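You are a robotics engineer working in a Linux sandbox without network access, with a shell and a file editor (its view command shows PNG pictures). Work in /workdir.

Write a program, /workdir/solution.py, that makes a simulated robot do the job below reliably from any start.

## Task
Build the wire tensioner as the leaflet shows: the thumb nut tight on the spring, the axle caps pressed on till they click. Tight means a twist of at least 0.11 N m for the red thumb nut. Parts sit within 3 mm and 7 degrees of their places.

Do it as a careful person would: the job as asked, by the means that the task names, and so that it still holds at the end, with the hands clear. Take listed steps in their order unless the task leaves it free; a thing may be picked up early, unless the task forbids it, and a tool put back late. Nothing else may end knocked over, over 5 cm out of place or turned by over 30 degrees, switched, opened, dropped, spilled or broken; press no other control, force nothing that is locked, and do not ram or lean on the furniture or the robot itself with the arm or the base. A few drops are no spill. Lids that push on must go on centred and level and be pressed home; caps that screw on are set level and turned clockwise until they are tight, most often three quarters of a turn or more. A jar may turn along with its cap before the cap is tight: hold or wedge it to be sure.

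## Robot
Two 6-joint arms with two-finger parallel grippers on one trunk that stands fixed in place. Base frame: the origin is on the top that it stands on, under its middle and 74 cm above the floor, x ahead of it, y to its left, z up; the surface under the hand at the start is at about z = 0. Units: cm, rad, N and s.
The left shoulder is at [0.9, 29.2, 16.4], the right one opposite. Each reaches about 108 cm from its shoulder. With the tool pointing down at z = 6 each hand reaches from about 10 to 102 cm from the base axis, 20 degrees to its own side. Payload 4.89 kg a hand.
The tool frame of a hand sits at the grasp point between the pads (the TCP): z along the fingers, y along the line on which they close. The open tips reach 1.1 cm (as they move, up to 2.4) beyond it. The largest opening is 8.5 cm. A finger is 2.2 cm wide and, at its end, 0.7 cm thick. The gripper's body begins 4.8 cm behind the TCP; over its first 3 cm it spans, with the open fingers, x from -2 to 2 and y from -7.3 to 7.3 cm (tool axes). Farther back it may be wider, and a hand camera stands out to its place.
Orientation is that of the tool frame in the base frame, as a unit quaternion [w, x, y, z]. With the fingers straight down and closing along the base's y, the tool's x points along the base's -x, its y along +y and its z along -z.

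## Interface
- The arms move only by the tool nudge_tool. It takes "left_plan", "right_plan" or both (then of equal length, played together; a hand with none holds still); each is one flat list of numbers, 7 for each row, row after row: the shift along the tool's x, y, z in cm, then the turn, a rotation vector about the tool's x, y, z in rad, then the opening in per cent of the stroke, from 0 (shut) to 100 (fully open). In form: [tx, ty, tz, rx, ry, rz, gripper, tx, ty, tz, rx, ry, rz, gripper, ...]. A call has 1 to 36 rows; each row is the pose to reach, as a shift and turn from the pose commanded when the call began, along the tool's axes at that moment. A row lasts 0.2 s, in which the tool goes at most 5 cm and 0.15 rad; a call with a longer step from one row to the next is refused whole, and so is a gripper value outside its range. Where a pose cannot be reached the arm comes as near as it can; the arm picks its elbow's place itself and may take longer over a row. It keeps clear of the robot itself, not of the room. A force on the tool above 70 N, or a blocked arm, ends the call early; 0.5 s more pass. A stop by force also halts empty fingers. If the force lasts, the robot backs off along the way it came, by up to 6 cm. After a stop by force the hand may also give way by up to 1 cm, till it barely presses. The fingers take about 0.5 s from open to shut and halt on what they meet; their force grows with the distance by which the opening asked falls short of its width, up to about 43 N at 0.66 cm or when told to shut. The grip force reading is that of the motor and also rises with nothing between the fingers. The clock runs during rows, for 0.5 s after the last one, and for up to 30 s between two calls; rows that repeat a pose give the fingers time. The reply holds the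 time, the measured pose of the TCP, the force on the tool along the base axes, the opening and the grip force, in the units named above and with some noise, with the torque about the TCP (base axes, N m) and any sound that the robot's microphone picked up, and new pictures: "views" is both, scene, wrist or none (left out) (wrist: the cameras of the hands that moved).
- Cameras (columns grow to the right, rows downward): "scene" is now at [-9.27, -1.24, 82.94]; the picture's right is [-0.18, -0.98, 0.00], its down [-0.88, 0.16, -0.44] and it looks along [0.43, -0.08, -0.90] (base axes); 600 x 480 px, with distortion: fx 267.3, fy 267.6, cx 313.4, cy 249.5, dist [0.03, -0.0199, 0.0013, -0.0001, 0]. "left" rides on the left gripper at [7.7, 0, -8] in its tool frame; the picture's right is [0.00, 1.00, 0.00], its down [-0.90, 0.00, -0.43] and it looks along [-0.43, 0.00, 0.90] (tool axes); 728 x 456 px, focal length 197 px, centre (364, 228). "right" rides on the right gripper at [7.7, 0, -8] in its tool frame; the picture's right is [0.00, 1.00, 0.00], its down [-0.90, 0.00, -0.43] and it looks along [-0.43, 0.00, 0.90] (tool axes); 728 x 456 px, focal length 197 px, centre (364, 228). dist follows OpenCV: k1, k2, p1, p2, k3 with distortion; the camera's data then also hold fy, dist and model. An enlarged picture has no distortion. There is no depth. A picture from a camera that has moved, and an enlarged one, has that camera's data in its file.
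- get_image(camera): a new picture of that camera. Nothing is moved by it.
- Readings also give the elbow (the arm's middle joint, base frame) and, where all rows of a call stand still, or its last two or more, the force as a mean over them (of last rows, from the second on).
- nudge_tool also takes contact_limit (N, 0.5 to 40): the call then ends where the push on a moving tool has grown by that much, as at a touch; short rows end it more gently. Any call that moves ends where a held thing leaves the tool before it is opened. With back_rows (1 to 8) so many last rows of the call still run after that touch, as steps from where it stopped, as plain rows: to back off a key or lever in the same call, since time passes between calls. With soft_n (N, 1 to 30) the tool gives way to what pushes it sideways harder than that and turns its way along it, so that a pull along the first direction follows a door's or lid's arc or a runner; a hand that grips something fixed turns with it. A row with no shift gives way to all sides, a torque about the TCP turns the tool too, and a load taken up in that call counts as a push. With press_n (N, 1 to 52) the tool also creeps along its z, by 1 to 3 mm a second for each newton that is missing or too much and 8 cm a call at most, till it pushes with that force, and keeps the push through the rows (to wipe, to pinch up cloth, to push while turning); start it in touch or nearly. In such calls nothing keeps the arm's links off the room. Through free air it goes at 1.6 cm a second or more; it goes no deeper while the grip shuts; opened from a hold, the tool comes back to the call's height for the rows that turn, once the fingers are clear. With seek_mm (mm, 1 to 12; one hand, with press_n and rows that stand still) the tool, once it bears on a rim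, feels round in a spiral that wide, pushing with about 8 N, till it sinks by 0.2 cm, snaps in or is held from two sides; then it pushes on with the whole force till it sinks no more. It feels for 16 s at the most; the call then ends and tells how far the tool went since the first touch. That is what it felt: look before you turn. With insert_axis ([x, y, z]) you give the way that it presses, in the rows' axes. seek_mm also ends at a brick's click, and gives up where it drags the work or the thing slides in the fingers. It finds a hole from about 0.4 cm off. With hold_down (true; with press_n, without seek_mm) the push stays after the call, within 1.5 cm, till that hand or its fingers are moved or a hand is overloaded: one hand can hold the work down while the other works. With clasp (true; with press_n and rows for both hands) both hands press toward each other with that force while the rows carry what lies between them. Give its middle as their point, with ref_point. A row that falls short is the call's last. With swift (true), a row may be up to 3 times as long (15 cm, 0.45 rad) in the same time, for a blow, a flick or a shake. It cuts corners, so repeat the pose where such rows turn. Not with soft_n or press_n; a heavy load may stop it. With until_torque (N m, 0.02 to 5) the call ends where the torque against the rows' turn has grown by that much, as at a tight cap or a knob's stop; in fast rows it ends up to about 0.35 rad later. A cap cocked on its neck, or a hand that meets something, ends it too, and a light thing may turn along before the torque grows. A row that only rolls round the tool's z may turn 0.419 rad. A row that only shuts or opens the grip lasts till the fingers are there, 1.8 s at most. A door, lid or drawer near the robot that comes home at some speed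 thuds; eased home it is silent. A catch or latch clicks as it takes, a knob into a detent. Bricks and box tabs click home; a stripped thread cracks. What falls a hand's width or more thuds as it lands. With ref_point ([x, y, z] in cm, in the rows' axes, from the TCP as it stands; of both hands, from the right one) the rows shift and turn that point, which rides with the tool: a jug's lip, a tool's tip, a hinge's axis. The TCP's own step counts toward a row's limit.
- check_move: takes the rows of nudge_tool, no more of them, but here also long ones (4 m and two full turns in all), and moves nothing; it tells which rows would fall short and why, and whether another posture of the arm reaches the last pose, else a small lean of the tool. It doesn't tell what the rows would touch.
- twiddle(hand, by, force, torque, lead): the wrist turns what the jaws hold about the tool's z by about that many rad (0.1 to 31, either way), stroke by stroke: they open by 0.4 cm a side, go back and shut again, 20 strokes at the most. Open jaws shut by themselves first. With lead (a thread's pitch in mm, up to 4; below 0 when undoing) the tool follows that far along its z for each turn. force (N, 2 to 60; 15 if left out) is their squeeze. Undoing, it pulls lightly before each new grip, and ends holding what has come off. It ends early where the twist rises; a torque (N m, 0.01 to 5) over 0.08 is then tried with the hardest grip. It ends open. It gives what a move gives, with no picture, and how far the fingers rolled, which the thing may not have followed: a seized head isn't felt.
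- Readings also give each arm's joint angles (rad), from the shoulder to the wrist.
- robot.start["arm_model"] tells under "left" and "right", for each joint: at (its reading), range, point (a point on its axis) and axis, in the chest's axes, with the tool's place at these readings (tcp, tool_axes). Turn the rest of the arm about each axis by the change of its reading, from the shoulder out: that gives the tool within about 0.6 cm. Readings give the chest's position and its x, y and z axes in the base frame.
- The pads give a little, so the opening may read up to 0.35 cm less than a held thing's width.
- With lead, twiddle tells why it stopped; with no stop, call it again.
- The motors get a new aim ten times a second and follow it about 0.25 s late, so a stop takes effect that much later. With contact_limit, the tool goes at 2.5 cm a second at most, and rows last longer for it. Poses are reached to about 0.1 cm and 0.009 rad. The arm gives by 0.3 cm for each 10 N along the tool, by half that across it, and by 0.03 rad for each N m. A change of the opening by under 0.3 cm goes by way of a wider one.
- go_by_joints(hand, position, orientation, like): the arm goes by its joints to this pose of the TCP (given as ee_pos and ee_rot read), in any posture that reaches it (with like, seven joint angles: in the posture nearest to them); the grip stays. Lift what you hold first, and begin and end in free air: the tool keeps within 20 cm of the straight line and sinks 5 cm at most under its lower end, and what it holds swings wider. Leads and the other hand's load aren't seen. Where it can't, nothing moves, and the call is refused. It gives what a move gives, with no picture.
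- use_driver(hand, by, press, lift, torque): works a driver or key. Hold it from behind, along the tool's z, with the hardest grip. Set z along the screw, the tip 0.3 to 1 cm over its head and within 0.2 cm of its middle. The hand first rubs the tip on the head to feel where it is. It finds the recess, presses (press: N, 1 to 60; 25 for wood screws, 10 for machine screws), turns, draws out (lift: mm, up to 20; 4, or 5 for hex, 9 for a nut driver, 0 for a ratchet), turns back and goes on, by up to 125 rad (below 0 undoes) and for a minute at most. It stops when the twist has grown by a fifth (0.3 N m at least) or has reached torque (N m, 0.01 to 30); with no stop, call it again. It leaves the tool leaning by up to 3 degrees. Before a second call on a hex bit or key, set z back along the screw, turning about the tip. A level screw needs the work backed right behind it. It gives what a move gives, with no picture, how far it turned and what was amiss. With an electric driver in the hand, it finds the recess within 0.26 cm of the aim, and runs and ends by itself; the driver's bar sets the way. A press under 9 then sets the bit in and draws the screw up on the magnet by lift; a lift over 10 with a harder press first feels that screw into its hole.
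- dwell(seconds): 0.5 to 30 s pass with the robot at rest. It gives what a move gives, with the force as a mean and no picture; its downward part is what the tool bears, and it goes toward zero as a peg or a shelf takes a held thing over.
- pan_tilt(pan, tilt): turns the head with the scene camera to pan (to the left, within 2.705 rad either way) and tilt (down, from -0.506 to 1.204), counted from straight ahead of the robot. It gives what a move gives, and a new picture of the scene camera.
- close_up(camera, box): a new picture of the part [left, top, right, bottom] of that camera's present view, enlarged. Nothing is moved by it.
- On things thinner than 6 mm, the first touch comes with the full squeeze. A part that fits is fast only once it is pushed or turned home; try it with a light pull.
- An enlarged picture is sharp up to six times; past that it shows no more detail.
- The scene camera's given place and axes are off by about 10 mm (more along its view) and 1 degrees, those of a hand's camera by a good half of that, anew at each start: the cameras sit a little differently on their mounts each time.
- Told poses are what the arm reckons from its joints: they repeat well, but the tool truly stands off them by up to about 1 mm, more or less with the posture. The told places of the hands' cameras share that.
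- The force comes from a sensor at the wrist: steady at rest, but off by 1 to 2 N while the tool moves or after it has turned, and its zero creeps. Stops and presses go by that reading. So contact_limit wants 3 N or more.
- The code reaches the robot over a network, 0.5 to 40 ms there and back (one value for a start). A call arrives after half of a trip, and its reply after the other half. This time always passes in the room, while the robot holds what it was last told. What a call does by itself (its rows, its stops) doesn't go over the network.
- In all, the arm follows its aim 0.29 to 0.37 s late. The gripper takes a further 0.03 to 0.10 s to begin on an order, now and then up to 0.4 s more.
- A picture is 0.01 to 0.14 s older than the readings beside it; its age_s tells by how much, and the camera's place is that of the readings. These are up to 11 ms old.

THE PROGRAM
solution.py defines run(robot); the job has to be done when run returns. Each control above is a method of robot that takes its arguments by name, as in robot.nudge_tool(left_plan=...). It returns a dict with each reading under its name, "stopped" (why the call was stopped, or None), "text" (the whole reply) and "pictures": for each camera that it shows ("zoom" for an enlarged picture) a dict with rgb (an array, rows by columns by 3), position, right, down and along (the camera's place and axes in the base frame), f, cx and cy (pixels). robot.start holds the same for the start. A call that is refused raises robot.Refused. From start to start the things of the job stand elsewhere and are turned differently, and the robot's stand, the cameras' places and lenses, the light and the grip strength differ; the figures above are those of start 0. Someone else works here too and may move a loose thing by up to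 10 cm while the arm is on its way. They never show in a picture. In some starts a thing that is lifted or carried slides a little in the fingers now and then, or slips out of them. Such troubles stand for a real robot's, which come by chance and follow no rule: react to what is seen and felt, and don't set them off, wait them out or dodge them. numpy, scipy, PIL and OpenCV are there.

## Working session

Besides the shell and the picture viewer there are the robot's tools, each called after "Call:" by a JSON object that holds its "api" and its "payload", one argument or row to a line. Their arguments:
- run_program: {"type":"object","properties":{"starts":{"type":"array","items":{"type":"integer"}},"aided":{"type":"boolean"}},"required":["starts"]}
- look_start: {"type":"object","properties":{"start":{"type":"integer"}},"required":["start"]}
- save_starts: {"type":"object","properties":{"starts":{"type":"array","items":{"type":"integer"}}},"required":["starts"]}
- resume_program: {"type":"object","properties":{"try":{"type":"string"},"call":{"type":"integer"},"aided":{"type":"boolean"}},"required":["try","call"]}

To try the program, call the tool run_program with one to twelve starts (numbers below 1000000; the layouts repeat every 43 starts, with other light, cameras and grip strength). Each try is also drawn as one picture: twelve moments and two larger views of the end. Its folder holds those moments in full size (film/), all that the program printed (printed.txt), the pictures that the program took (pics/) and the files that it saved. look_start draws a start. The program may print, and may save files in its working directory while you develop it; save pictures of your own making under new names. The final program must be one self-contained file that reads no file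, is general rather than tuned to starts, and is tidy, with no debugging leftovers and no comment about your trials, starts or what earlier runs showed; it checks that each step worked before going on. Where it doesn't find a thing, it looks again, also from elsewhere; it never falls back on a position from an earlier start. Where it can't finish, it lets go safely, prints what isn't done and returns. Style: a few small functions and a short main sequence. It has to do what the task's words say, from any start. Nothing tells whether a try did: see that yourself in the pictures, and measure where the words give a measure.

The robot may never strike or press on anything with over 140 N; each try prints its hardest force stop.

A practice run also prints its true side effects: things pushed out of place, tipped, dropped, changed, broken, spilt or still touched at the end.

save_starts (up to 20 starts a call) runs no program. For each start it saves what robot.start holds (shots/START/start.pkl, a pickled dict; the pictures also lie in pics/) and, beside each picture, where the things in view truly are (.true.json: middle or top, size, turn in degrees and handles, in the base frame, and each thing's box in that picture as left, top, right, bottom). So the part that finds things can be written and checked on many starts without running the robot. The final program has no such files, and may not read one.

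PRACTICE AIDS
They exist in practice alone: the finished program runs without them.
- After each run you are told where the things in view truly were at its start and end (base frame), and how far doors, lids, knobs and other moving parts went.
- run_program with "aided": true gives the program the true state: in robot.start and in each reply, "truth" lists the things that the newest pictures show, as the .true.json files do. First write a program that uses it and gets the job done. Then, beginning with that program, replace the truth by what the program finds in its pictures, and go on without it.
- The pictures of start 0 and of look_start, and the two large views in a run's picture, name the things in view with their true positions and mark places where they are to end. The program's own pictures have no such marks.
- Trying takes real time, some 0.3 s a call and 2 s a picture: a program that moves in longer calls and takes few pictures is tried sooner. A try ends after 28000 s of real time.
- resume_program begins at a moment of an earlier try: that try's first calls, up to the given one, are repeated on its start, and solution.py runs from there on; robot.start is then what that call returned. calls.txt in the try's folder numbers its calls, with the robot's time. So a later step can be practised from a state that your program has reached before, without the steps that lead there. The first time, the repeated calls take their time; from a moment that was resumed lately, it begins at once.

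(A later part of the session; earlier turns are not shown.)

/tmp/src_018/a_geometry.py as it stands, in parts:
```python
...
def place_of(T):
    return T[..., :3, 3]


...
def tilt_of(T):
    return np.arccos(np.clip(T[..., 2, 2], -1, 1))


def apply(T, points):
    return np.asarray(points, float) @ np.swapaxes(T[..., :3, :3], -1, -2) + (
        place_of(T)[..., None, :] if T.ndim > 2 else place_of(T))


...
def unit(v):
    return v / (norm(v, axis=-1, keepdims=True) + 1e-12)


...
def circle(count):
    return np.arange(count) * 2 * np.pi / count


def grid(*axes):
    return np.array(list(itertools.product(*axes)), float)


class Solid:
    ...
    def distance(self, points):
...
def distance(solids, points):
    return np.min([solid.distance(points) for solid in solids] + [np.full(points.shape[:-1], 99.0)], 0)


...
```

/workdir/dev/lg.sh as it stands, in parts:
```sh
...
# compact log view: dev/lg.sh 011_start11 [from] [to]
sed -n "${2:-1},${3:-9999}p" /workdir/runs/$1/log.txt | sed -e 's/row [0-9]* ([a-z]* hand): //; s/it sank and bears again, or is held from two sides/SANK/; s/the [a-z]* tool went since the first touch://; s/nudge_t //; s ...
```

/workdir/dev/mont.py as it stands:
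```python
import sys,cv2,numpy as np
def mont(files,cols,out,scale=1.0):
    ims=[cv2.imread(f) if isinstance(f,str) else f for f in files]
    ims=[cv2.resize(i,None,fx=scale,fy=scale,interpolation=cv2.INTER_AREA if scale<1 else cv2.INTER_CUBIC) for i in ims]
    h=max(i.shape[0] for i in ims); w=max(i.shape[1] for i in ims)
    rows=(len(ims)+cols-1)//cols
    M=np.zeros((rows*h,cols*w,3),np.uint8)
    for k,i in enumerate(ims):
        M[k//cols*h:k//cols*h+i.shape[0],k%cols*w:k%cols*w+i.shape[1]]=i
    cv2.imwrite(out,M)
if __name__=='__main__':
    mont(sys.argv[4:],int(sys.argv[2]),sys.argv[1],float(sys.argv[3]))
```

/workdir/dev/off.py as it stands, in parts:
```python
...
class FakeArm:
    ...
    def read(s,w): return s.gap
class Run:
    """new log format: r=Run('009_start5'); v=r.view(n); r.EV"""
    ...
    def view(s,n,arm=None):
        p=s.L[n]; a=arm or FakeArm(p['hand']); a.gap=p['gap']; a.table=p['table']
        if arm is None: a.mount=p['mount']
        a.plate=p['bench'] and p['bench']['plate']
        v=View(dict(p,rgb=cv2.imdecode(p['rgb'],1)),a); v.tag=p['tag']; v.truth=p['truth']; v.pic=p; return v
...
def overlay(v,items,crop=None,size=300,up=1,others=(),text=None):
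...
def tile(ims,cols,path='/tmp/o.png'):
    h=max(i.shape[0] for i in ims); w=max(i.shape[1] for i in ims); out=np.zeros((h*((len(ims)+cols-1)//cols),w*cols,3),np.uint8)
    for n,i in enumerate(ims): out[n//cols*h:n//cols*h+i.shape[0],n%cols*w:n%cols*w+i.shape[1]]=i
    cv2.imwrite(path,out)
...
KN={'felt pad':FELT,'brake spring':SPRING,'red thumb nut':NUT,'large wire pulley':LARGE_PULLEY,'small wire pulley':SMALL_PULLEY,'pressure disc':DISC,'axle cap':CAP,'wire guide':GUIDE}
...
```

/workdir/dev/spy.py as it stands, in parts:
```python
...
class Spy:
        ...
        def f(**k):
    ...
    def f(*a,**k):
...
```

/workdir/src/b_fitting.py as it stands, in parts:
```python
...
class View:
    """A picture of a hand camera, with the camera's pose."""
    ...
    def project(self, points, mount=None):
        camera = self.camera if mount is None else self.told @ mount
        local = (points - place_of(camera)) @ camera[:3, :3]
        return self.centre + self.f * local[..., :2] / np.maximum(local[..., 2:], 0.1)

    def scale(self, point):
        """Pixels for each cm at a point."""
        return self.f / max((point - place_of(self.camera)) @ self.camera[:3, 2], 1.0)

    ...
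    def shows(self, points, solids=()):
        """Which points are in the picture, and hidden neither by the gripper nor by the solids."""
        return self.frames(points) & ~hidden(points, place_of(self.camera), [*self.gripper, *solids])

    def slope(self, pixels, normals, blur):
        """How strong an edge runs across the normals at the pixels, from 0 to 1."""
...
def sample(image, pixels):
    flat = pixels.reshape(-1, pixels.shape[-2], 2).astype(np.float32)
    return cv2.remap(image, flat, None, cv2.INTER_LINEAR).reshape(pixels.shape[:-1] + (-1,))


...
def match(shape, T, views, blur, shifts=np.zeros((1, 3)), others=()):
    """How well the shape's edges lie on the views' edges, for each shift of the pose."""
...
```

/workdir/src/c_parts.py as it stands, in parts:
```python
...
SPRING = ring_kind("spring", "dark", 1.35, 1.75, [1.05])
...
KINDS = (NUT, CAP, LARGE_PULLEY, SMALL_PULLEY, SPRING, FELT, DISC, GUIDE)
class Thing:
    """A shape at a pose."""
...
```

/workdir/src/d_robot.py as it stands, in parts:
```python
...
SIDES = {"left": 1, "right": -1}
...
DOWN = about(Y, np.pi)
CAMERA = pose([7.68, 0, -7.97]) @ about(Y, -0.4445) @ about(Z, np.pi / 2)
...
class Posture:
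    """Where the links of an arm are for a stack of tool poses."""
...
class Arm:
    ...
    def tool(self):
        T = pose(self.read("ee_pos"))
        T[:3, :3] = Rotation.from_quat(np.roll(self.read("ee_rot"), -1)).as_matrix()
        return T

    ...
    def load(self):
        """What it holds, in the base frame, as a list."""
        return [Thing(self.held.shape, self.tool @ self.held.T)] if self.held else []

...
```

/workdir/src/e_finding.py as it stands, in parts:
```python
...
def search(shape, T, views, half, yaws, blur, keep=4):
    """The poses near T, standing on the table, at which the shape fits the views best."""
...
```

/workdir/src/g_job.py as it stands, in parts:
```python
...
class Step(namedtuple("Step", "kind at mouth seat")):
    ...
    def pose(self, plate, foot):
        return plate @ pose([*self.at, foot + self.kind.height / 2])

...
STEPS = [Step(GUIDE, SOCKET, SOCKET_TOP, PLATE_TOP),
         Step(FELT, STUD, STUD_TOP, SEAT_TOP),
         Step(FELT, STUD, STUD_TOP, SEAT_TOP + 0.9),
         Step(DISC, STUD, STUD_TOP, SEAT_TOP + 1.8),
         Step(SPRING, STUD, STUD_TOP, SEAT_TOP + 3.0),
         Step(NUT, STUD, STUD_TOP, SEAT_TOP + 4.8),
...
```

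View /tmp/o.png

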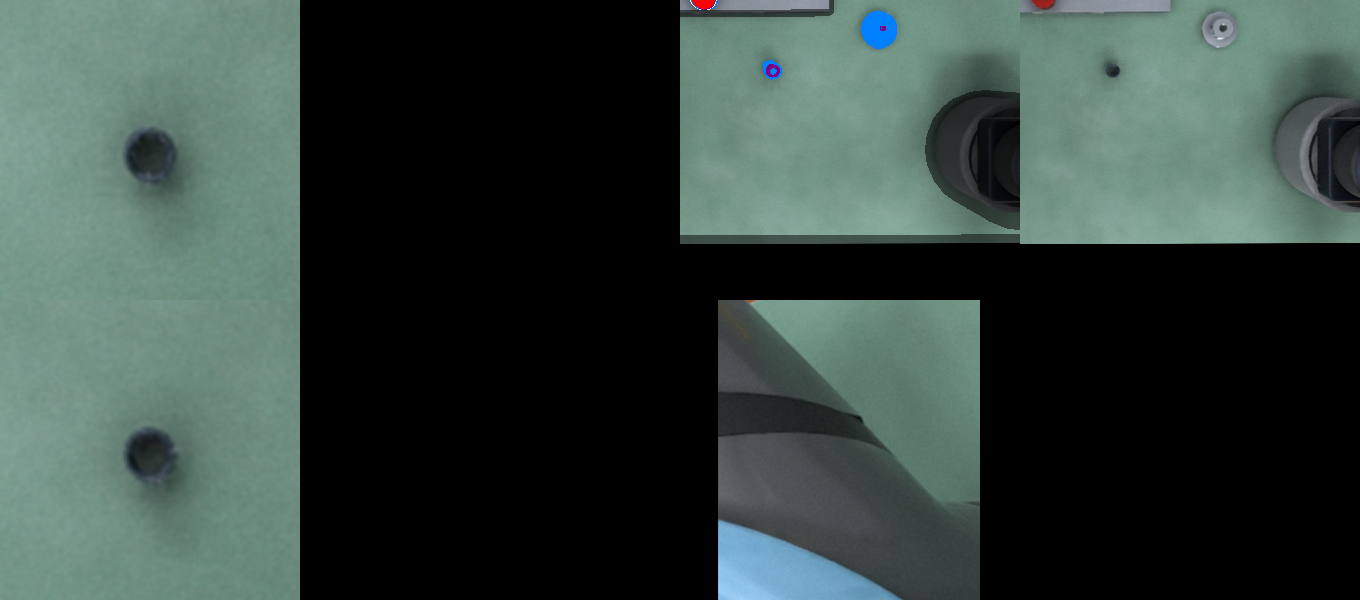

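```bash
cd /workdir; awk '$1>=244 && $1<=342' runs/021_start25/log.txt | grep -v "plate \[" | sed -e 's/row [0-9]* ([a-z]* hand): //; s/  */ /g' | cut -c1-150; cat > /tmp/a.py <<'E'
exec(open('/workdir/dev/off.py').read())
r=Run('021_start25'); ims=[]
for n,p in enumerate(r.L):
    if p['bench'] and p['bench']['done']==4 and p['tag'].endswith('foot_height'):
        v=r.view(n); t=[t for t in v.truth if t['name']=='brake spring']; print(n,t and (t[0]['centre'],t[0]['tilt']))
        T=STEPS[4].pose(p['bench']['plate'],STEPS[4].seat)
        ims.append(overlay(v,[(SPRING,T)],(place_of(T),2.2),260,text=str(n)))
tile(ims[1:],5)
E
python3 /tmp/a.py
```

```text
244 471 !! TROUBLE in build/fetch/pick_up : the spring has been moved
247 476 ===== spring real 929
251 479 foot None 0.07 pic 79
264 509 renew #8 inspect 2.7s spring 0.38 [ 7.6 -0.5 0.9] tilt 0 err [-0.01 -0.04 -0.02] true tilt 0
264 509 way ('left', 0) 7.5s
271 532 held 0.31 [ 0.05 -0.01 0.05] [0. 0.22 0. ] 0.46 pic 83
272 534 pick (array([-0.68, -0.01, 2.14]), 'pitch 32', 'lean 45', 'gap', 1.36, 38.9)
275 537 held 0.20 [-0. -0. -0.2] [ 0. -0.01 -0. ] 0.46 pic 84
278 542 nudge_t ['contact_limit'] touch [28.93, 2.06, 9.48]
278 542 in spring foot 1.40 post-part [-0.04 0.01 -0.03]
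283 548 foot 0.7 0.43 pic 87
287 551 foot 0.25 0.52 pic 89
289 559 in spring foot 0.25 post-part [ 0. 0.04 -0. ]
294 565 foot 0.45 0.51 pic 91
298 567 foot 0.35 0.53 pic 93
300 575 in spring foot 0.35 post-part [-0. 0.02 -0. ]
305 580 foot 0.45 0.52 pic 95
309 582 foot 0.45 0.55 pic 97
311 590 in spring foot 0.45 post-part [-0. -0.02 -0. ]
315 597 !! TROUBLE in build/make_fast : the spring does not sit in its place
318 601 ===== spring real 1120
322 602 foot 0.35 0.54 pic 99
324 610 in spring foot 0.35 post-part [ 0. -0.01 -0. ]
330 616 foot 0.35 0.52 pic 101
334 618 foot 0.55 0.53 pic 103
336 626 in spring foot 0.55 post-part [-0. 0.05 -0. ]
342 632 foot 0.2 0.50 pic 105
342 632 ===== thumb nut real 1173
79 ([7.6, -0.5, 0.9], 0)
87 ([28.5, 2.0, 6.1], 0)
89 ([28.5, 2.0, 6.1], 0)
91 ([28.5, 1.9, 6.1], 0)
93 ([28.5, 1.9, 6.1], 0)
95 ([28.6, 2.0, 6.1], 0)
97 ([28.6, 2.0, 6.1], 0)
99 ([28.6, 2.0, 6.1], 0)
101 ([28.6, 2.0, 6.1], 0)
103 ([28.6, 2.0, 6.1], 0)
105 ([28.5, 1.9, 6.1], 0)
```

View /tmp/o.png

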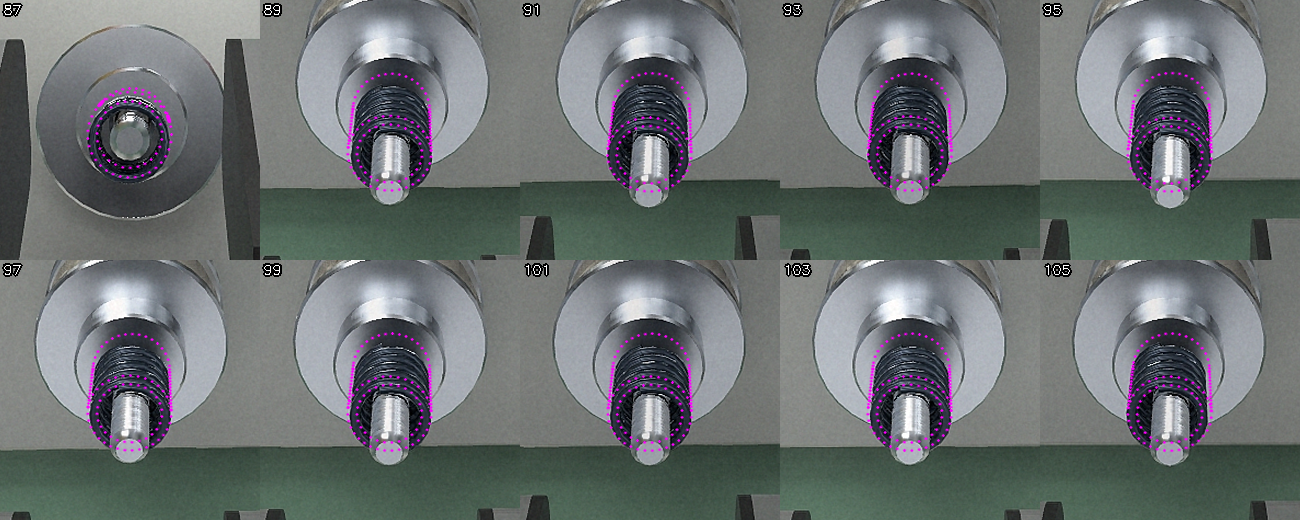

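```bash
cd /workdir; ls runs | sed 's/_.*//' | uniq -c | tr '\n' ' '; cat > dev/pairs.py <<'E'
exec(open('/workdir/dev/off.py').read())
import re
def pairs(pats):
    out=[]
    for d in sorted(glob.glob('/workdir/runs/*')):
        name=d.split('/')[-1]
        if not name.startswith(pats) or not os.path.exists(d+'/log.pkl'): continue
        r=Run(name); log=open(d+'/log.txt').read()
        tips={h:float((re.findall(r'calibrate %s True.*tip (\S+)'%h,log)+[-0.07])[0]) for h in SIDES}; prev=None
        for m in re.finditer(r'held (\S+) \[(.*?)\] \[(.*?)\] (\S+) pic (\d+)',log):
            n=int(m[5]); p=r.L[n]; kind=KINDS[p['held'][0]]; v=r.view(n)
            c=[t for t in p['truth'] or [] if KN.get(t['name']) is kind and norm(apply(inv(v.tool),t['centre'])-[0,0,2])<3]
            first='pick_up' in p['tag']
            if not c: prev=None; continue
            h=dict(run=name,n=n,pic={k:x for k,x in p.items() if k not in('truth','bench')},tip=tips[p['hand']],kind=p['held'][0],before=p['held'][1],true=apply(inv(v.tool),c[0]['centre']),tilt=c[0]['tilt'],d=np.array(m[2].split(),float),turn=np.array(m[3].split(),float),score=float(m[4]),first=first,tool=v.tool)
            if not first and prev: out.append((prev,h))
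            prev=h
    return out
def pview(h):
    p=h['pic']; a=FakeArm(p['hand']); a.gap=p['gap']; a.table=p['table']; a.mount=p['mount']
    v=View(dict(p,rgb=cv2.imdecode(p['rgb'],1)),a); v.told=pose(-h['tip']*v.tool[:3,0])@v.told; return v
if __name__=='__main__':
    P=pairs(('014','015','016','017','018_','020_','021_')); pickle.dump(P,open('/tmp/pairs.pkl','wb')); print(len(P))
    for a,h in P:
        s=h['true']-a['true']; dt=h['tilt']-np.degrees(tilt_of(h['tool']@h['before']))
        if norm(s[[0,2]])>0.24 or norm(h['d'])>0.25 or abs(h['turn'][1])>0.1:
            print(h['run'],h['n'],KINDS[h['kind']].name[-6:],'true',s[[0,2]].round(2),'meas',h['d'][[0,2]],'turn %.2f'%h['turn'][1],'dtilt %d'%dt,h['score'],'err before',(place_of(h['before'])-a['true'])[[0,2]].round(2))
E
python3 dev/pairs.py
```

```text
      1 001       1 003       1 004       1 005       4 006       2 007       1 008       2 009       1 011       3 012       2 013       2 014       8 015       1 016       1 017      12 018       1 019      10 020      12 021       1 022       1 023 414
018_start16 59 lt pad true [-0.03 -0.25] meas [-0.16 -0.04] turn -0.02 dtilt 0 0.46 err before [0.06 0.03]
018_start16 67 e disc true [-0.03  0.4 ] meas [0.19 0.31] turn 0.01 dtilt 0 0.49 err before [-0.11  0.05]
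020_start50 108 mb nut true [-0.04  0.33] meas [0.17 0.03] turn -0.01 dtilt 0 0.55 err before [-0.06  0.03]
021_start20 120 le cap true [-0.06  0.63] meas [0.   0.73] turn -0.01 dtilt 0 0.54 err before [ 0.04 -0.04]
021_start22 46 lt pad true [-0.1  -0.31] meas [-0.   -0.26] turn 0.00 dtilt 0 0.49 err before [0.11 0.04]
021_start24 58 lt pad true [-0.12 -0.25] meas [-0.  -0.2] turn 0.02 dtilt 1 0.46 err before [0.12 0.05]
021_start25 36  guide true [-0.03  0.24] meas [0.   0.35] turn -0.00 dtilt 0 0.51 err before [ 0.03 -0.02]
021_start26 36  guide true [0.09 0.18] meas [-0.   0.3] turn -0.00 dtilt 0 0.36 err before [ 0.17 -0.03]
021_start27 36  guide true [ 0.05 -0.04] meas [0.   0.56] turn 0.27 dtilt 0 0.36 err before [ 0.23 -0.03]
021_start27 56  guide true [ 0.   -0.06] meas [-0.   -0.27] turn -0.27 dtilt 25 0.42 err before [-0.25  0.69]
021_start31 86 spring true [-0.34  0.12] meas [-0.   -0.11] turn -0.02 dtilt 164 0.35 err before [0.08 0.26]
```

```bash
cd /workdir; cat > dev/app.py <<'E'
__name__='x'; exec(open('/workdir/dev/pairs.py').read())
P=pickle.load(open('/tmp/pairs.pkl','rb'))
def skin(kind):
    pts=grid(*[np.arange(-r,r,0.1) for r in (kind.radius+.1,kind.radius+.1,kind.height/2+.1)])
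    d=distance(kind.solids,pts); return pts[(d>0)&(d<0.08)]
SK={k:skin(k) for k in KINDS}
S1,S2=float(sys.argv[1]),float(sys.argv[2])
def pattern(v,pts):
    s=v.scale(pts.reshape(-1,3).mean(0)); L=np.sqrt(v.rgb+4); g=L.mean(2,keepdims=True); L=g+2*(L-g)
    B=cv2.GaussianBlur(L,(0,0),S1*s)-cv2.GaussianBlur(L,(0,0),S2*s)
    B=B/(norm(B,axis=-1,keepdims=True)+0.3)
    x=sample(B,v.project(pts)); return unit(x.reshape(x.shape[:-2]+(-1,)))
out=[]
for a,h in P:
    k=KINDS[h['kind']]; v0,v1=pview(a),pview(h); H=h['before']
    pts=SK[k]; w=apply(v0.tool@H,pts); pts=pts[v0.shows(w,Thing(k,v0.tool@H).solids)]
    zs=np.linspace(-1.2,1.2,49); L=apply(H,pts)
    if len(pts)<20: print('few',h['run'],h['n']); continue
    c=pattern(v1,apply(v1.tool,L+zs[:,None,None]*Z))@pattern(v0,apply(v0.tool,L))
    j=c.argmax(); s=h['true']-a['true']; far=c[np.abs(zs-zs[j])>0.3].max()
    out.append((h['kind'],zs[j],c[j],c[24],far,s[2]))
    if abs(zs[j])>0.12 or abs(s[2])>0.22 or c[j]<0.4 or c[j]-far<0.12 or (h['run'],h['n'])==('021_start27',36): print(h['run'],h['n'],k.name[-6:],len(pts),'true',s[[0,2]].round(2),'app %.2f c %.2f c0 %.2f far %.2f'%(zs[j],c[j],c[24],far),'edge',h['d'][[0,2]])
out=np.array(out)
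for i,k in enumerate(KINDS):
    o=out[out[:,0]==i]; print(k.name,len(o),'c',np.percentile(o[:,2],[0,10,50]).round(2),'margin',np.percentile(o[:,2]-o[:,4],[0,10,50]).round(2),'z',o[:,1].mean().round(3),o[:,1].std().round(3))
E
python3 dev/app.py 0.04 0.15
```

```text
015_start14 35  guide 376 true [ 0.02 -0.03] app -0.65 c 0.51 c0 0.40 far 0.51 edge [-0.01  0.02]
015_start14 59 e disc 863 true [-0.05  0.01] app 0.60 c 0.28 c0 0.09 far 0.18 edge [ 0.13 -0.03]
016_start1 17 mb nut 383 true [ 0.05 -0.09] app 0.05 c 0.36 c0 0.35 far 0.19 edge [-0.04  0.04]
018_start10 38  guide 606 true [-0.14 -0.05] app -0.05 c 0.07 c0 0.06 far 0.04 edge [0.05 0.01]
018_start13 38  guide 884 true [0.14 0.03] app 0.05 c 0.37 c0 0.31 far 0.28 edge [0.01 0.03]
018_start16 59 lt pad 1360 true [-0.03 -0.25] app -0.25 c 0.62 c0 0.20 far 0.21 edge [-0.16 -0.04]
018_start16 67 e disc 862 true [-0.03  0.4 ] app 0.45 c 0.57 c0 0.16 far 0.29 edge [0.19 0.31]
018_start5 36  guide 568 true [ 0.01 -0.04] app 0.05 c 0.37 c0 0.35 far 0.15 edge [ 0.01 -0.  ]
018_start5 44 lt pad 1335 true [ 0.01 -0.03] app 0.00 c 0.36 c0 0.36 far 0.13 edge [ 0.01 -0.01]
018_start5 68 spring 421 true [ 0.03 -0.13] app -0.15 c 0.89 c0 0.35 far 0.47 edge [-0.11 -0.  ]
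018_start6 36  guide 509 true [0.05 0.02] app 0.00 c 0.24 c0 0.24 far 0.13 edge [ 0.02 -0.  ]
020_start12 44 lt pad 1383 true [ 0.05 -0.02] app 0.00 c 0.36 c0 0.36 far 0.13 edge [-0.  0.]
020_start45 38 e disc 708 true [-0.07  0.07] app -0.15 c 0.24 c0 0.18 far 0.21 edge [ 0.04 -0.01]
020_start45 43  guide 989 true [0.08 0.01] app -0.60 c 0.19 c0 0.12 far 0.16 edge [-0.01  0.02]
020_start45 56  guide 373 true [0.03 0.08] app -0.10 c 0.86 c0 0.82 far 0.85 edge [0.12 0.02]
020_start45 61  guide 794 true [-0.05 -0.06] app 0.00 c 0.39 c0 0.39 far 0.30 edge [0.   0.02]
020_start45 66  guide 562 true [ 0.08 -0.08] app 0.00 c 0.38 c0 0.38 far 0.27 edge [0.05 0.01]
020_start45 94 e disc 207 true [-0.05 -0.1 ] app 0.20 c 0.49 c0 -0.26 far 0.14 edge [0.   0.02]
020_start49 51  guide 531 true [ 0.03 -0.06] app 0.00 c 0.39 c0 0.39 far 0.12 edge [-0.02  0.01]
020_start50 108 mb nut 848 true [-0.04  0.33] app 0.35 c 0.88 c0 0.42 far 0.42 edge [0.17 0.03]
020_start50 112 mb nut 856 true [0.1  0.16] app 0.15 c 0.97 c0 0.77 far 0.52 edge [0.08 0.01]
020_start50 181 le cap 410 true [0.04 0.07] app -0.10 c 0.36 c0 0.35 far 0.34 edge [ 0.01 -0.02]
020_start53 49  guide 861 true [0.08 0.04] app -0.05 c 0.16 c0 0.12 far 0.06 edge [0.01 0.02]
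020_start54 48  guide 634 true [-0.02 -0.11] app 0.05 c 0.38 c0 0.38 far 0.23 edge [0.05 0.01]
021_start20 120 le cap 387 true [-0.06  0.63] app 0.65 c 0.56 c0 0.24 far 0.36 edge [0.   0.73]
021_start22 46 lt pad 1322 true [-0.1  -0.31] app -0.35 c 0.43 c0 0.01 far 0.28 edge [-0.   -0.26]
021_start22 54 lt pad 1369 true [-0.06 -0.02] app 0.00 c 0.32 c0 0.32 far 0.16 edge [-0. -0.]
021_start23 111 pulley 657 true [0.02 0.01] app -0.05 c 0.39 c0 0.37 far 0.33 edge [-0.   -0.04]
021_start24 58 lt pad 1333 true [-0.12 -0.25] app -0.25 c 0.41 c0 0.14 far 0.30 edge [-0.  -0.2]
021_start24 126 le cap 424 true [ 0.01 -0.19] app -0.25 c 0.79 c0 0.58 far 0.53 edge [-0.   -0.24]
021_start25 36  guide 886 true [-0.03  0.24] app 0.30 c 0.70 c0 0.28 far 0.26 edge [0.   0.35]
021_start25 84 spring 430 true [0.01 0.01] app -0.35 c 0.52 c0 0.19 far 0.19 edge [-0.  -0.2]
021_start25 122 pulley 637 true [-0.05  0.02] app 0.00 c 0.36 c0 0.36 far 0.35 edge [0.   0.03]
021_start26 36  guide 674 true [0.09 0.18] app 0.20 c 0.69 c0 0.21 far 0.39 edge [-0.   0.3]
021_start27 36  guide 536 true [ 0.05 -0.04] app 0.05 c 0.57 c0 0.48 far 0.17 edge [0.   0.56]
021_start29 63 lt pad 1362 true [-0.04  0.03] app -0.05 c 0.35 c0 0.31 far 0.21 edge [-0.   -0.07]
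021_start29 83 spring 402 true [-0.03 -0.02] app 0.00 c 0.61 c0 0.61 far 0.53 edge [ 0.   -0.07]
021_start30 36  guide 585 true [ 0.09 -0.04] app 0.05 c 0.36 c0 0.31 far 0.16 edge [-0.   -0.01]
021_start30 64 e disc 839 true [0.04 0.07] app -0.05 c 0.30 c0 0.30 far 0.19 edge [-0.  0.]
021_start31 86 spring 426 true [-0.34  0.12] app -0.70 c 0.36 c0 0.29 far 0.29 edge [-0.   -0.11]
thumb nut 43 c [0.36 0.8  0.89] margin [0.17 0.42 0.52] z 0.015 0.058
axle cap 94 c [0.36 0.71 0.87] margin [0.02 0.29 0.42] z 0.003 0.073
large pulley 36 c [0.36 0.64 0.84] margin [0.01 0.26 0.46] z -0.013 0.03
small pulley 36 c [0.63 0.75 0.84] margin [0.4  0.46 0.59] z -0.003 0.011
spring 38 c [0.36 0.69 0.89] margin [0.07 0.2  0.41] z -0.036 0.126
felt pad 76 c [0.32 0.48 0.69] margin [0.11 0.23 0.47] z -0.018 0.059
pressure disc 41 c [0.24 0.57 0.84] margin [0.03 0.28 0.45] z 0.022 0.122
wire guide 50 c [0.07 0.37 0.63] margin [0.   0.09 0.31] z -0.009 0.138
```

```bash
cd /workdir; cat > /tmp/a.py <<'E'
__name__='x'; exec(open('/workdir/dev/pairs.py').read())
P=pickle.load(open('/tmp/pairs.pkl','rb')); E=[]
for a,h in P:
    for x in (a,h):
        if x is a and not a['first']: continue
        k=KINDS[x['kind']]
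        est=np.degrees(tilt_of(x['tool']@x['before'])); aft=np.degrees(tilt_of(x['tool']@pose(turn=x['turn'])@x['before'])); f=(lambda t:min(t,180-t)) if k.reversible else (lambda t:t)
        e0=place_of(x['before'])-x['true']; e1=e0+x['d']
        if x['first']: E.append((x['kind'],e0[0],e1[0],e0[2],e1[2]))
        if abs(x['turn'][1])>0.06 or abs(f(est)-f(x['tilt']))>4.5 or x['first'] and abs(x['d'][0])>0.15:
            print(x['run'],x['n'],k.name[-6:],'first' if x['first'] else 'carry','tilt est %d after %d true %d'%(est,aft,x['tilt']),'lean %d'%np.degrees(tilt_of(x['tool']@DOWN)),x['score'],'err',e0[[0,2]].round(2),e1[[0,2]].round(2))
E=np.array(E)
for i,k in enumerate(KINDS):
    e=E[E[:,0]==i,1:]; print(k.name,len(e),e.mean(0).round(2),e.std(0).round(2))
E
python3 /tmp/a.py
```

```text
015_start0 69 spring first tilt est 0 after 0 true 1 lean 0 0.48 err [0.06 0.1 ] [-0.11  0.1 ]
015_start0 111 le cap first tilt est 179 after 179 true 0 lean 29 0.4 err [0.04 0.04] [0.14 0.03]
015_start1 35  guide first tilt est 0 after 0 true 1 lean 15 0.49 err [ 0.34 -0.07] [ 0.16 -0.07]
015_start1 67 spring first tilt est 0 after 0 true 1 lean 0 0.49 err [-0.09  0.11] [-0.27  0.12]
015_start1 84 mb nut first tilt est 0 after 0 true 179 lean 0 0.65 err [0.31 0.07] [0.13 0.05]
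015_start14 96 pulley first tilt est 0 after 0 true 1 lean 0 0.6 err [-0.13 -0.01] [ 0.03 -0.02]
015_start15 54 lt pad carry tilt est 0 after 0 true 6 lean 15 0.41 err [-0.13  0.22] [-0.13  0.23]
015_start15 61 e disc first tilt est 0 after 1 true 0 lean 0 0.51 err [ 0.18 -0.05] [ 0.02 -0.02]
015_start19 80 spring first tilt est 0 after 0 true 0 lean 15 0.42 err [ 0.2  -0.02] [ 0.   -0.03]
015_start19 110 pulley first tilt est 0 after 0 true 0 lean 0 0.58 err [-0.24 -0.05] [-0.08 -0.05]
015_start2 67 spring first tilt est 0 after 0 true 1 lean 0 0.5 err [0.05 0.04] [-0.11  0.03]
018_start10 73 spring first tilt est 0 after 0 true 0 lean 0 0.55 err [0.27 0.03] [0.06 0.02]
018_start13 153 le cap first tilt est 179 after 179 true 180 lean 0 0.52 err [-0.18  0.  ] [-0.01  0.03]
018_start13 171 le cap first tilt est 179 after 179 true 179 lean 0 0.53 err [0.2  0.23] [0.04 0.21]
018_start16 87 mb nut first tilt est 22 after 22 true 31 lean 22 0.6 err [0.05 0.26] [-0.13  0.22]
018_start16 88 mb nut carry tilt est 0 after 0 true 9 lean 0 0.62 err [-0.12  0.19] [-0.11  0.16]
018_start17 71 spring first tilt est 0 after 0 true 1 lean 0 0.5 err [0.21 0.02] [0.04 0.01]
018_start19 71 spring first tilt est 0 after 0 true 0 lean 15 0.43 err [0.18 0.04] [-0.03  0.02]
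018_start3 35  guide first tilt est 0 after 1 true 1 lean 0 0.4 err [-0.21 -0.04] [-0.02 -0.04]
018_start3 75 spring first tilt est 0 after 0 true 0 lean 0 0.41 err [0.01 0.16] [-0.15  0.15]
018_start3 87 mb nut first tilt est 32 after 30 true 30 lean 17 0.66 err [-0.21 -0.12] [-0.05 -0.08]
018_start4 69 spring first tilt est 0 after 0 true 1 lean 0 0.43 err [0.24 0.01] [0.03 0.01]
018_start8 51 lt pad first tilt est 0 after 0 true 2 lean 0 0.42 err [0.38 0.1 ] [0.22 0.11]
018_start8 67 spring first tilt est 0 after 0 true 1 lean 0 0.49 err [0.27 0.04] [0.06 0.03]
018_start9 43 lt pad first tilt est 0 after 1 true 0 lean 0 0.44 err [-0.25  0.06] [-0.07  0.08]
020_start12 67 spring first tilt est 0 after 0 true 1 lean 0 0.44 err [0.22 0.02] [0.06 0.01]
020_start43 156 lt pad carry tilt est 0 after 0 true 6 lean 15 0.34 err [-0.05  0.18] [-0.07  0.17]
020_start44 55 lt pad first tilt est 0 after 0 true 1 lean 15 0.46 err [-0.24 -0.  ] [-0.06  0.04]
020_start45 37 e disc first tilt est 0 after 0 true 0 lean 59 0.58 err [-0.14 -0.12] [ 0.03 -0.06]
020_start45 55  guide first tilt est 89 after 89 true 90 lean 29 0.43 err [-0.03  0.03] [-0.77 -0.57]
020_start45 144 le cap first tilt est 0 after 0 true 0 lean 0 0.44 err [ 0.25 -0.9 ] [ 0.63 -0.6 ]
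020_start49 86 spring first tilt est 0 after 0 true 0 lean 0 0.46 err [-0.15 -0.  ] [-0.35  0.3 ]
020_start50 35  guide first tilt est 0 after 0 true 1 lean 0 0.4 err [-0.08  0.06] [-0.4   0.65]
020_start50 52  guide first tilt est 90 after 91 true 121 lean 14 0.21 err [0.39 0.78] [0.35 0.78]
020_start50 53  guide carry tilt est 90 after 91 true 119 lean 16 0.2 err [0.33 0.84] [0.3  0.84]
020_start50 160 le cap first tilt est 20 after 20 true 90 lean 7 0.39 err [0.38 0.02] [ 0.15 -0.27]
020_start50 161 le cap carry tilt est 0 after 0 true 109 lean 14 0.36 err [ 0.2 -0.3] [ 0.2 -0.3]
020_start50 163 le cap carry tilt est 0 after 0 true 109 lean 14 0.37 err [ 0.08 -0.32] [ 0.08 -0.31]
020_start50 175 le cap first tilt est 141 after 140 true 134 lean 20 0.45 err [-0.09 -0.05] [-0.01 -0.04]
020_start50 176 le cap carry tilt est 89 after 89 true 85 lean 44 0.44 err [-0.04 -0.03] [-0.04 -0.02]
020_start62 78 spring first tilt est 0 after 0 true 0 lean 15 0.46 err [0.11 0.06] [-0.07  0.05]
021_start25 83 spring first tilt est 0 after 12 true 0 lean 45 0.46 err [-0.06 -0.  ] [-0.01  0.05]
021_start25 84 spring carry tilt est 0 after 0 true 13 lean 32 0.46 err [-0.02  0.04] [-0.02 -0.16]
021_start27 36  guide carry tilt est 0 after 15 true 1 lean 0 0.36 err [0.19 0.01] [0.19 0.57]
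021_start27 37  guide carry tilt est 0 after 0 true 14 lean 14 0.3 err [0.25 0.56] [0.25 0.52]
021_start27 55  guide first tilt est 90 after 90 true 115 lean 14 0.46 err [-0.29  0.68] [-0.26  0.69]
021_start27 56  guide carry tilt est 89 after 105 true 115 lean 15 0.42 err [-0.26  0.75] [-0.26  0.48]
021_start27 57  guide carry tilt est 89 after 90 true 99 lean 30 0.45 err [-0.23  0.47] [-0.23  0.27]
021_start31 85 spring first tilt est 89 after 104 true 90 lean 59 0.34 err [-0.04  0.04] [0.09 0.25]
021_start31 86 spring carry tilt est 0 after 0 true 165 lean 45 0.35 err [0.42 0.14] [0.42 0.03]
thumb nut 40 [-0.02 -0.01  0.05  0.05] [0.14 0.09 0.07 0.06]
axle cap 92 [-0.01  0.02  0.01  0.01] [0.12 0.11 0.11 0.08]
large pulley 36 [ 0.03  0.06 -0.01 -0.01] [0.12 0.09 0.03 0.03]
small pulley 36 [-0.02  0.03 -0.01 -0.01] [0.11 0.08 0.04 0.03]
spring 38 [ 0.04 -0.05  0.03  0.05] [0.14 0.12 0.04 0.07]
felt pad 76 [-0.01 -0.01  0.07  0.08] [0.15 0.11 0.05 0.05]
pressure disc 40 [-0.06 -0.08 -0.01  0.01] [0.11 0.08 0.04 0.04]
wire guide 47 [0.03 0.01 0.02 0.03] [0.18 0.2  0.16 0.2 ]
```

```bash
cd /workdir; cat > dev/app.py <<'E'
__name__='x'; exec(open('/workdir/dev/pairs.py').read())
P=pickle.load(open('/tmp/pairs.pkl','rb'))
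def skin(kind):
    pts=grid(*[np.arange(-r,r,0.1) for r in (kind.radius+.1,kind.radius+.1,kind.height/2+.1)])
    d=distance(kind.solids,pts); return pts[(d>0)&(d<0.08)]
SK={k:skin(k) for k in KINDS}
def pattern(v,pts,S1,S2):
    s=v.scale(pts.reshape(-1,3).mean(0)); L=np.sqrt(v.rgb+4); g=L.mean(2,keepdims=True); L=g+2*(L-g)
    B=cv2.GaussianBlur(L,(0,0),S1*s)-cv2.GaussianBlur(L,(0,0),S2*s)
    B=B/(norm(B,axis=-1,keepdims=True)+0.3)
    x=sample(B,v.project(pts)); return unit(x.reshape(x.shape[:-2]+(-1,)))
def edgy(v,pts,blur):
    px=v.project(pts); s=v.scale(pts.reshape(-1,3).mean(0))
    x=np.stack([v.slope(px,np.array([np.cos(a),np.sin(a)]),blur*s) for a in circle(8)[:4]],-1)
    x=x-x.mean(-2,keepdims=True); return unit(x.reshape(x.shape[:-2]+(-1,)))
out=[]
zs=np.linspace(-1.2,1.2,49)
for a,h in P:
    k=KINDS[h['kind']]; v0,v1=pview(a),pview(h); H=h['before']
    pts=SK[k]; w=apply(v0.tool@H,pts); pts=pts[v0.shows(w,Thing(k,v0.tool@H).solids)]
    L=apply(H,pts); W1=apply(v1.tool,L+zs[:,None,None]*Z); W0=apply(v0.tool,L)
    sh=np.outer(zs,v1.tool[:3,2])
    out.append(dict(run=h['run'],n=h['n'],kind=k.name,s=(h['true']-a['true'])[2],bad=norm(place_of(H)-a['true'])>0.4 ,app=pattern(v1,W1,0.04,0.15)@pattern(v0,W0,0.04,0.15),
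      edgy=edgy(v1,W1,0.05)@edgy(v0,W0,0.05),e1=match(k,v1.tool@H,[v1],0.1,sh),e2=match(k,v1.tool@H,[v1],0.05,sh)))
pickle.dump(out,open('/tmp/prof.pkl','wb'))
E
python3 dev/app.py; cat > /tmp/b.py <<'E'
import pickle,numpy as np
O=[o for o in pickle.load(open('/tmp/prof.pkl','rb')) if not o['bad']]; zs=np.linspace(-1.2,1.2,49); print(len(O))
for name,f in dict(e1=lambda o:o['e1'],e2=lambda o:o['e2'],app=lambda o:o['app'],edgy=lambda o:o['edgy'],e1_app=lambda o:o['e1']+0.5*o['app'],e2_app=lambda o:o['e2']+0.5*o['app'],e1_edgy=lambda o:o['e1']+0.5*o['edgy'],e2_edgy=lambda o:o['e2']+0.5*o['edgy'],both=lambda o:o['edgy']+o['app']).items():
    for pen in (0.1,):
        err=[];mar=[]
        for o in O:
            c=f(o)-pen*np.abs(zs); e=zs[c.argmax()]-o['s']; err.append(e); near=np.abs(zs-o['s'])<0.3; mar.append((c[near].max()-c[np.abs(zs-o['s'])>0.45].max()))
        err=np.array(err); mar=np.array(mar); real=np.array([abs(o['s'])>0.17 for o in O])
        print(name,pen,'sd %.3f'%err.std(),'>0.25:',(abs(err)>0.25).sum(),'margin',(np.percentile(mar,[0,1,5,50])/np.median(mar)).round(2),'real',err[real].round(2),[(O[i]['run'][1:],O[i]['n'],O[i]['kind'][-5:],round(err[i],2)) for i in np.flatnonzero(abs(err)>0.25)][:6])
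E
python3 /tmp/b.py
```

```text
406
e1 0.1 sd 0.069 >0.25: 0 margin [0.07 0.29 0.43 1.  ] real [ 0.1   0.05 -0.03  0.02 -0.09 -0.1  -0.11 -0.24  0.02] []
e2 0.1 sd 0.076 >0.25: 4 margin [-0.05  0.22  0.42  1.  ] real [ 0.05  0.1  -0.03  0.02 -0.09 -0.05 -0.11  0.06  0.02] [('20_start12', 36, 'guide', np.float64(0.28)), ('20_start13', 36, 'guide', np.float64(0.27)), ('21_start20', 36, 'guide', np.float64(0.27)), ('21_start23', 36, 'guide', np.float64(0.46))]
app 0.1 sd 0.078 >0.25: 5 margin [-0.14  0.03  0.39  1.  ] real [ 0.    0.05  0.02  0.02 -0.04  0.   -0.01  0.06  0.02] [('15_start14', 35, 'guide', np.float64(-0.52)), ('15_start14', 59, ' disc', np.float64(0.54)), ('20_start45', 94, ' disc', np.float64(0.3)), ('21_start25', 84, 'pring', np.float64(-0.36)), ('21_start31', 86, 'pring', np.float64(-0.82))]
edgy 0.1 sd 0.047 >0.25: 0 margin [0.2  0.48 0.59 1.  ] real [ 0.    0.05 -0.03  0.02 -0.04  0.   -0.06  0.01 -0.03] []
e1_app 0.1 sd 0.053 >0.25: 1 margin [0.06 0.34 0.51 1.  ] real [ 0.    0.05  0.02  0.02 -0.09 -0.05 -0.06  0.06  0.02] [('20_start45', 94, ' disc', np.float64(0.25))]
e2_app 0.1 sd 0.056 >0.25: 1 margin [0.1  0.3  0.52 1.  ] real [ 0.05  0.05  0.02  0.02 -0.09 -0.05 -0.11  0.06  0.02] [('21_start29', 83, 'pring', np.float64(-0.28))]
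e1_edgy 0.1 sd 0.049 >0.25: 0 margin [0.06 0.5  0.58 1.  ] real [ 0.    0.05 -0.03  0.02 -0.04 -0.05 -0.06  0.01  0.02] []
e2_edgy 0.1 sd 0.054 >0.25: 0 margin [0.12 0.39 0.56 1.  ] real [ 0.05  0.1  -0.03  0.02 -0.04 -0.05 -0.11  0.06  0.02] []
both 0.1 sd 0.049 >0.25: 1 margin [0.17 0.3  0.52 1.  ] real [ 0.    0.05  0.02  0.02 -0.04  0.   -0.06  0.06  0.02] [('20_start45', 94, ' disc', np.float64(0.25))]
```

```bash
cd /workdir; cat > dev/starts.py <<'E'
exec(open('/workdir/dev/off.py').read())
import json,re
def start_poses():
    out={}
    for d in sorted(glob.glob('/workdir/shots/*'))+sorted(glob.glob('/workdir/runs/0[12]*')):
        n=int(re.findall(r'\d+',d.split('/')[-1])[-1])
        if not os.path.exists(d+'/pics/000_left.json'): continue
        T={}
        for h in SIDES:
            j=json.load(open(d+'/pics/000_%s.json'%h)); C=pose(j['position']); C[:3,:3]=Rotation.from_matrix(np.array([j[a] for a in('right','down','along')]).T).as_matrix(); T[h]=C@inv(CAMERA)
        pl=None
        if os.path.exists(d+'/log.txt'):
            m=re.search(r'calibrate \w+ True \[.*?\] \[(.*?)\]',open(d+'/log.txt').read()); pl=m and np.array(m[1].split(),float).round()
        if pl is not None or n not in out: out[n]=(T,pl)
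    return out
if __name__=='__main__':
    for n,(T,pl) in sorted(start_poses().items(),key=lambda e:(e[0]%43,e[0])):
        s='%3d %s '%(n,pl is not None and pl[:2])
        for h in SIDES:
            p=Posture(SIDES[h],T[h][None]); s+=' %s az %.2f r %d roll %.1f tilt %.1f |'%(place_of(T[h]).round(),p.azimuth[0],p.reach[0],p.roll[0],tilt_of(T[h]@DOWN))
        print(s)
E
python3 dev/starts.py
```

```text
  0 [27. -1.]  [56.  8. 34.] az -0.38 r 58 roll -0.4 tilt 0.0 | [ 53. -39.  26.] az 0.23 r 44 roll -0.2 tilt 0.0 |
 43 [27. -1.]  [55. 10. 34.] az -0.34 r 56 roll -0.3 tilt 0.0 | [ 49. -26.  34.] az -0.05 r 44 roll 0.1 tilt 0.0 |
  1 [17. -1.]  [56.  5. 29.] az -0.42 r 60 roll -0.4 tilt 0.0 | [ 42. -37.  32.] az 0.25 r 33 roll -0.3 tilt 0.0 |
 44 [17. -1.]  [56.  3. 34.] az -0.45 r 62 roll -0.5 tilt 0.0 | [ 44. -35.  25.] az 0.18 r 35 roll -0.2 tilt 0.0 |
  2 [27. -1.]  [62. 22. 29.] az -0.11 r 58 roll -0.1 tilt 0.0 | [ 52. -33.  31.] az 0.09 r 45 roll -0.1 tilt 0.0 |
 45 [27. -1.]  [55. 12. 28.] az -0.32 r 55 roll -0.3 tilt 0.0 | [ 51. -23.  25.] az -0.12 r 47 roll 0.1 tilt 0.0 |
  3 [27. -1.]  [59. 12. 31.] az -0.29 r 59 roll -0.3 tilt 0.0 | [ 67. -43.  28.] az 0.23 r 59 roll -0.2 tilt 0.0 |
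  4 [22. -6.]  [47. -1. 24.] az -0.58 r 58 roll -0.6 tilt 0.0 | [ 15. -67.  34.] az 1.74 r 23 roll -1.7 tilt 0.0 |
  5 [27. -1.]  [55. 10. 30.] az -0.35 r 57 roll -0.3 tilt 0.0 | [ 47. -41.  31.] az 0.32 r 38 roll -0.3 tilt 0.0 |
  6 [27.  9.]  [54. 17. 27.] az -0.24 r 52 roll -0.2 tilt 0.0 | [ 68. -29.  26.] az 0.01 r 61 roll -0.0 tilt 0.0 |
 49 [27.  9.]  [52. 21. 33.] az -0.16 r 48 roll -0.2 tilt 0.0 | [ 62. -29.  30.] az 0.01 r 55 roll -0.0 tilt 0.0 |
  7 [27. -1.]  [47.  0. 28.] az -0.56 r 57 roll -0.6 tilt 0.0 | [ 42. -50.  30.] az 0.59 r 34 roll -0.6 tilt 0.0 |
 50 [27. -1.]  [56.  2. 34.] az -0.46 r 62 roll -0.5 tilt 0.0 | [ 49. -50.  26.] az 0.49 r 41 roll -0.5 tilt 0.0 |
  8 [27. -1.]  [60. 35. 30.] az 0.12 r 52 roll 0.1 tilt 0.0 | [ 58. -23.  31.] az -0.11 r 53 roll 0.1 tilt 0.0 |
  9 [27. -1.]  [52. 21. 34.] az -0.17 r 49 roll -0.2 tilt 0.0 | [ 55. -26.  32.] az -0.06 r 50 roll 0.1 tilt 0.0 |
 10 [22.  4.]  [61. 23. 25.] az -0.11 r 56 roll -0.1 tilt 0.0 | [ 61. -37.  27.] az 0.15 r 54 roll -0.1 tilt 0.0 |
 53 [22.  4.]  [61. 28. 31.] az -0.01 r 55 roll -0.0 tilt 0.0 | [ 52. -22.  28.] az -0.14 r 48 roll 0.1 tilt 0.0 |
 11 [27.  4.]  [61. 27. 27.] az -0.02 r 55 roll -0.0 tilt 0.0 | [ 52. -21.  27.] az -0.16 r 48 roll 0.2 tilt 0.0 |
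 54 [27.  4.]  [54. 14. 31.] az -0.28 r 54 roll -0.3 tilt 0.0 | [ 60. -35.  28.] az 0.12 r 53 roll -0.1 tilt 0.0 |
 12 [27. -1.]  [52. 22. 27.] az -0.14 r 47 roll -0.1 tilt 0.0 | [ 52. -22.  30.] az -0.14 r 47 roll 0.1 tilt 0.0 |
 13 [22. -6.]  [53. 18. 33.] az -0.22 r 51 roll -0.2 tilt 0.0 | [ 55. -38.  28.] az 0.19 r 47 roll -0.2 tilt 0.0 |
 14 [27.  9.]  [52. 39. 25.] az 0.23 r 44 roll 0.2 tilt 0.0 | [56. -4. 33.] az -0.43 r 61 roll 0.4 tilt 0.0 |
 15 [27.  4.]  [55.  9. 29.] az -0.36 r 57 roll -0.4 tilt 0.0 | [ 59. -42.  29.] az 0.26 r 50 roll -0.3 tilt 0.0 |
 16 [27.  9.]  [52. 49. 34.] az 0.45 r 44 roll 0.4 tilt 0.0 | [ 55. -11.  30.] az -0.34 r 56 roll 0.3 tilt 0.0 |
 17 [27.  9.]  [52. 35. 25.] az 0.14 r 44 roll 0.1 tilt 0.0 | [ 54. -16.  35.] az -0.25 r 52 roll 0.2 tilt 0.0 |
 18 [27. -6.]  [54. 14. 33.] az -0.29 r 54 roll -0.3 tilt 0.0 | [ 52. -38.  33.] az 0.21 r 44 roll -0.2 tilt 0.0 |
 19 [27. -1.]  [65.  6. 26.] az -0.35 r 67 roll -0.3 tilt 0.0 | [ 53. -40.  30.] az 0.25 r 45 roll -0.3 tilt 0.0 |
 62 [27. -1.]  [55. 10. 26.] az -0.35 r 57 roll -0.4 tilt 0.0 | [ 63. -38.  35.] az 0.17 r 55 roll -0.2 tilt 0.0 |
 20 [17. -1.]  [57. 25. 31.] az -0.07 r 51 roll -0.1 tilt 0.0 | [ 52. -22.  25.] az -0.14 r 47 roll 0.1 tilt 0.0 |
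 21 [27.  9.]  [51. 42. 25.] az 0.29 r 43 roll 0.3 tilt 0.0 | [46. -9. 26.] az -0.42 r 50 roll 0.4 tilt 0.0 |
 22 [22.  4.]  [53. 17. 31.] az -0.24 r 52 roll -0.2 tilt 0.0 | [ 51. -37.  28.] az 0.19 r 42 roll -0.2 tilt 0.0 |
 23 [27. -1.]  [57. 32. 24.] az 0.06 r 50 roll 0.1 tilt 0.0 | [ 54. -15.  33.] az -0.26 r 53 roll 0.3 tilt 0.0 |
 24 [27. -1.]  [61. 36. 29.] az 0.13 r 54 roll 0.1 tilt 0.0 | [ 54. -14.  25.] az -0.28 r 54 roll 0.3 tilt 0.0 |
 25 [27. -1.]  [52. 21. 32.] az -0.15 r 48 roll -0.2 tilt 0.0 | [ 54. -16.  28.] az -0.25 r 52 roll 0.3 tilt 0.0 |
 26 [27. -1.]  [60. 15. 30.] az -0.24 r 59 roll -0.2 tilt 0.0 | [ 49. -28.  33.] az -0.02 r 42 roll 0.0 tilt 0.0 |
 27 [27.  4.]  [54. 44. 32.] az 0.32 r 46 roll 0.3 tilt 0.0 | [56. -5. 30.] az -0.42 r 60 roll 0.4 tilt 0.0 |
 28 [22. 14.]  [18. 66. 33.] az 1.64 r 22 roll 1.6 tilt 0.0 | [39.  2. 33.] az -0.69 r 53 roll 0.7 tilt 0.0 |
 29 [27. -1.]  [62. 23. 32.] az -0.10 r 57 roll -0.1 tilt 0.0 | [ 61. -23.  30.] az -0.11 r 56 roll 0.1 tilt 0.0 |
 30 [27.  9.]  [51. 24. 33.] az -0.11 r 46 roll -0.1 tilt 0.0 | [ 55. -12.  34.] az -0.31 r 55 roll 0.3 tilt 0.0 |
 31 [27. -6.]  [47. -9. 24.] az -0.69 r 63 roll -0.7 tilt 0.0 | [ 39. -52.  32.] az 0.71 r 31 roll -0.7 tilt 0.0 |
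```

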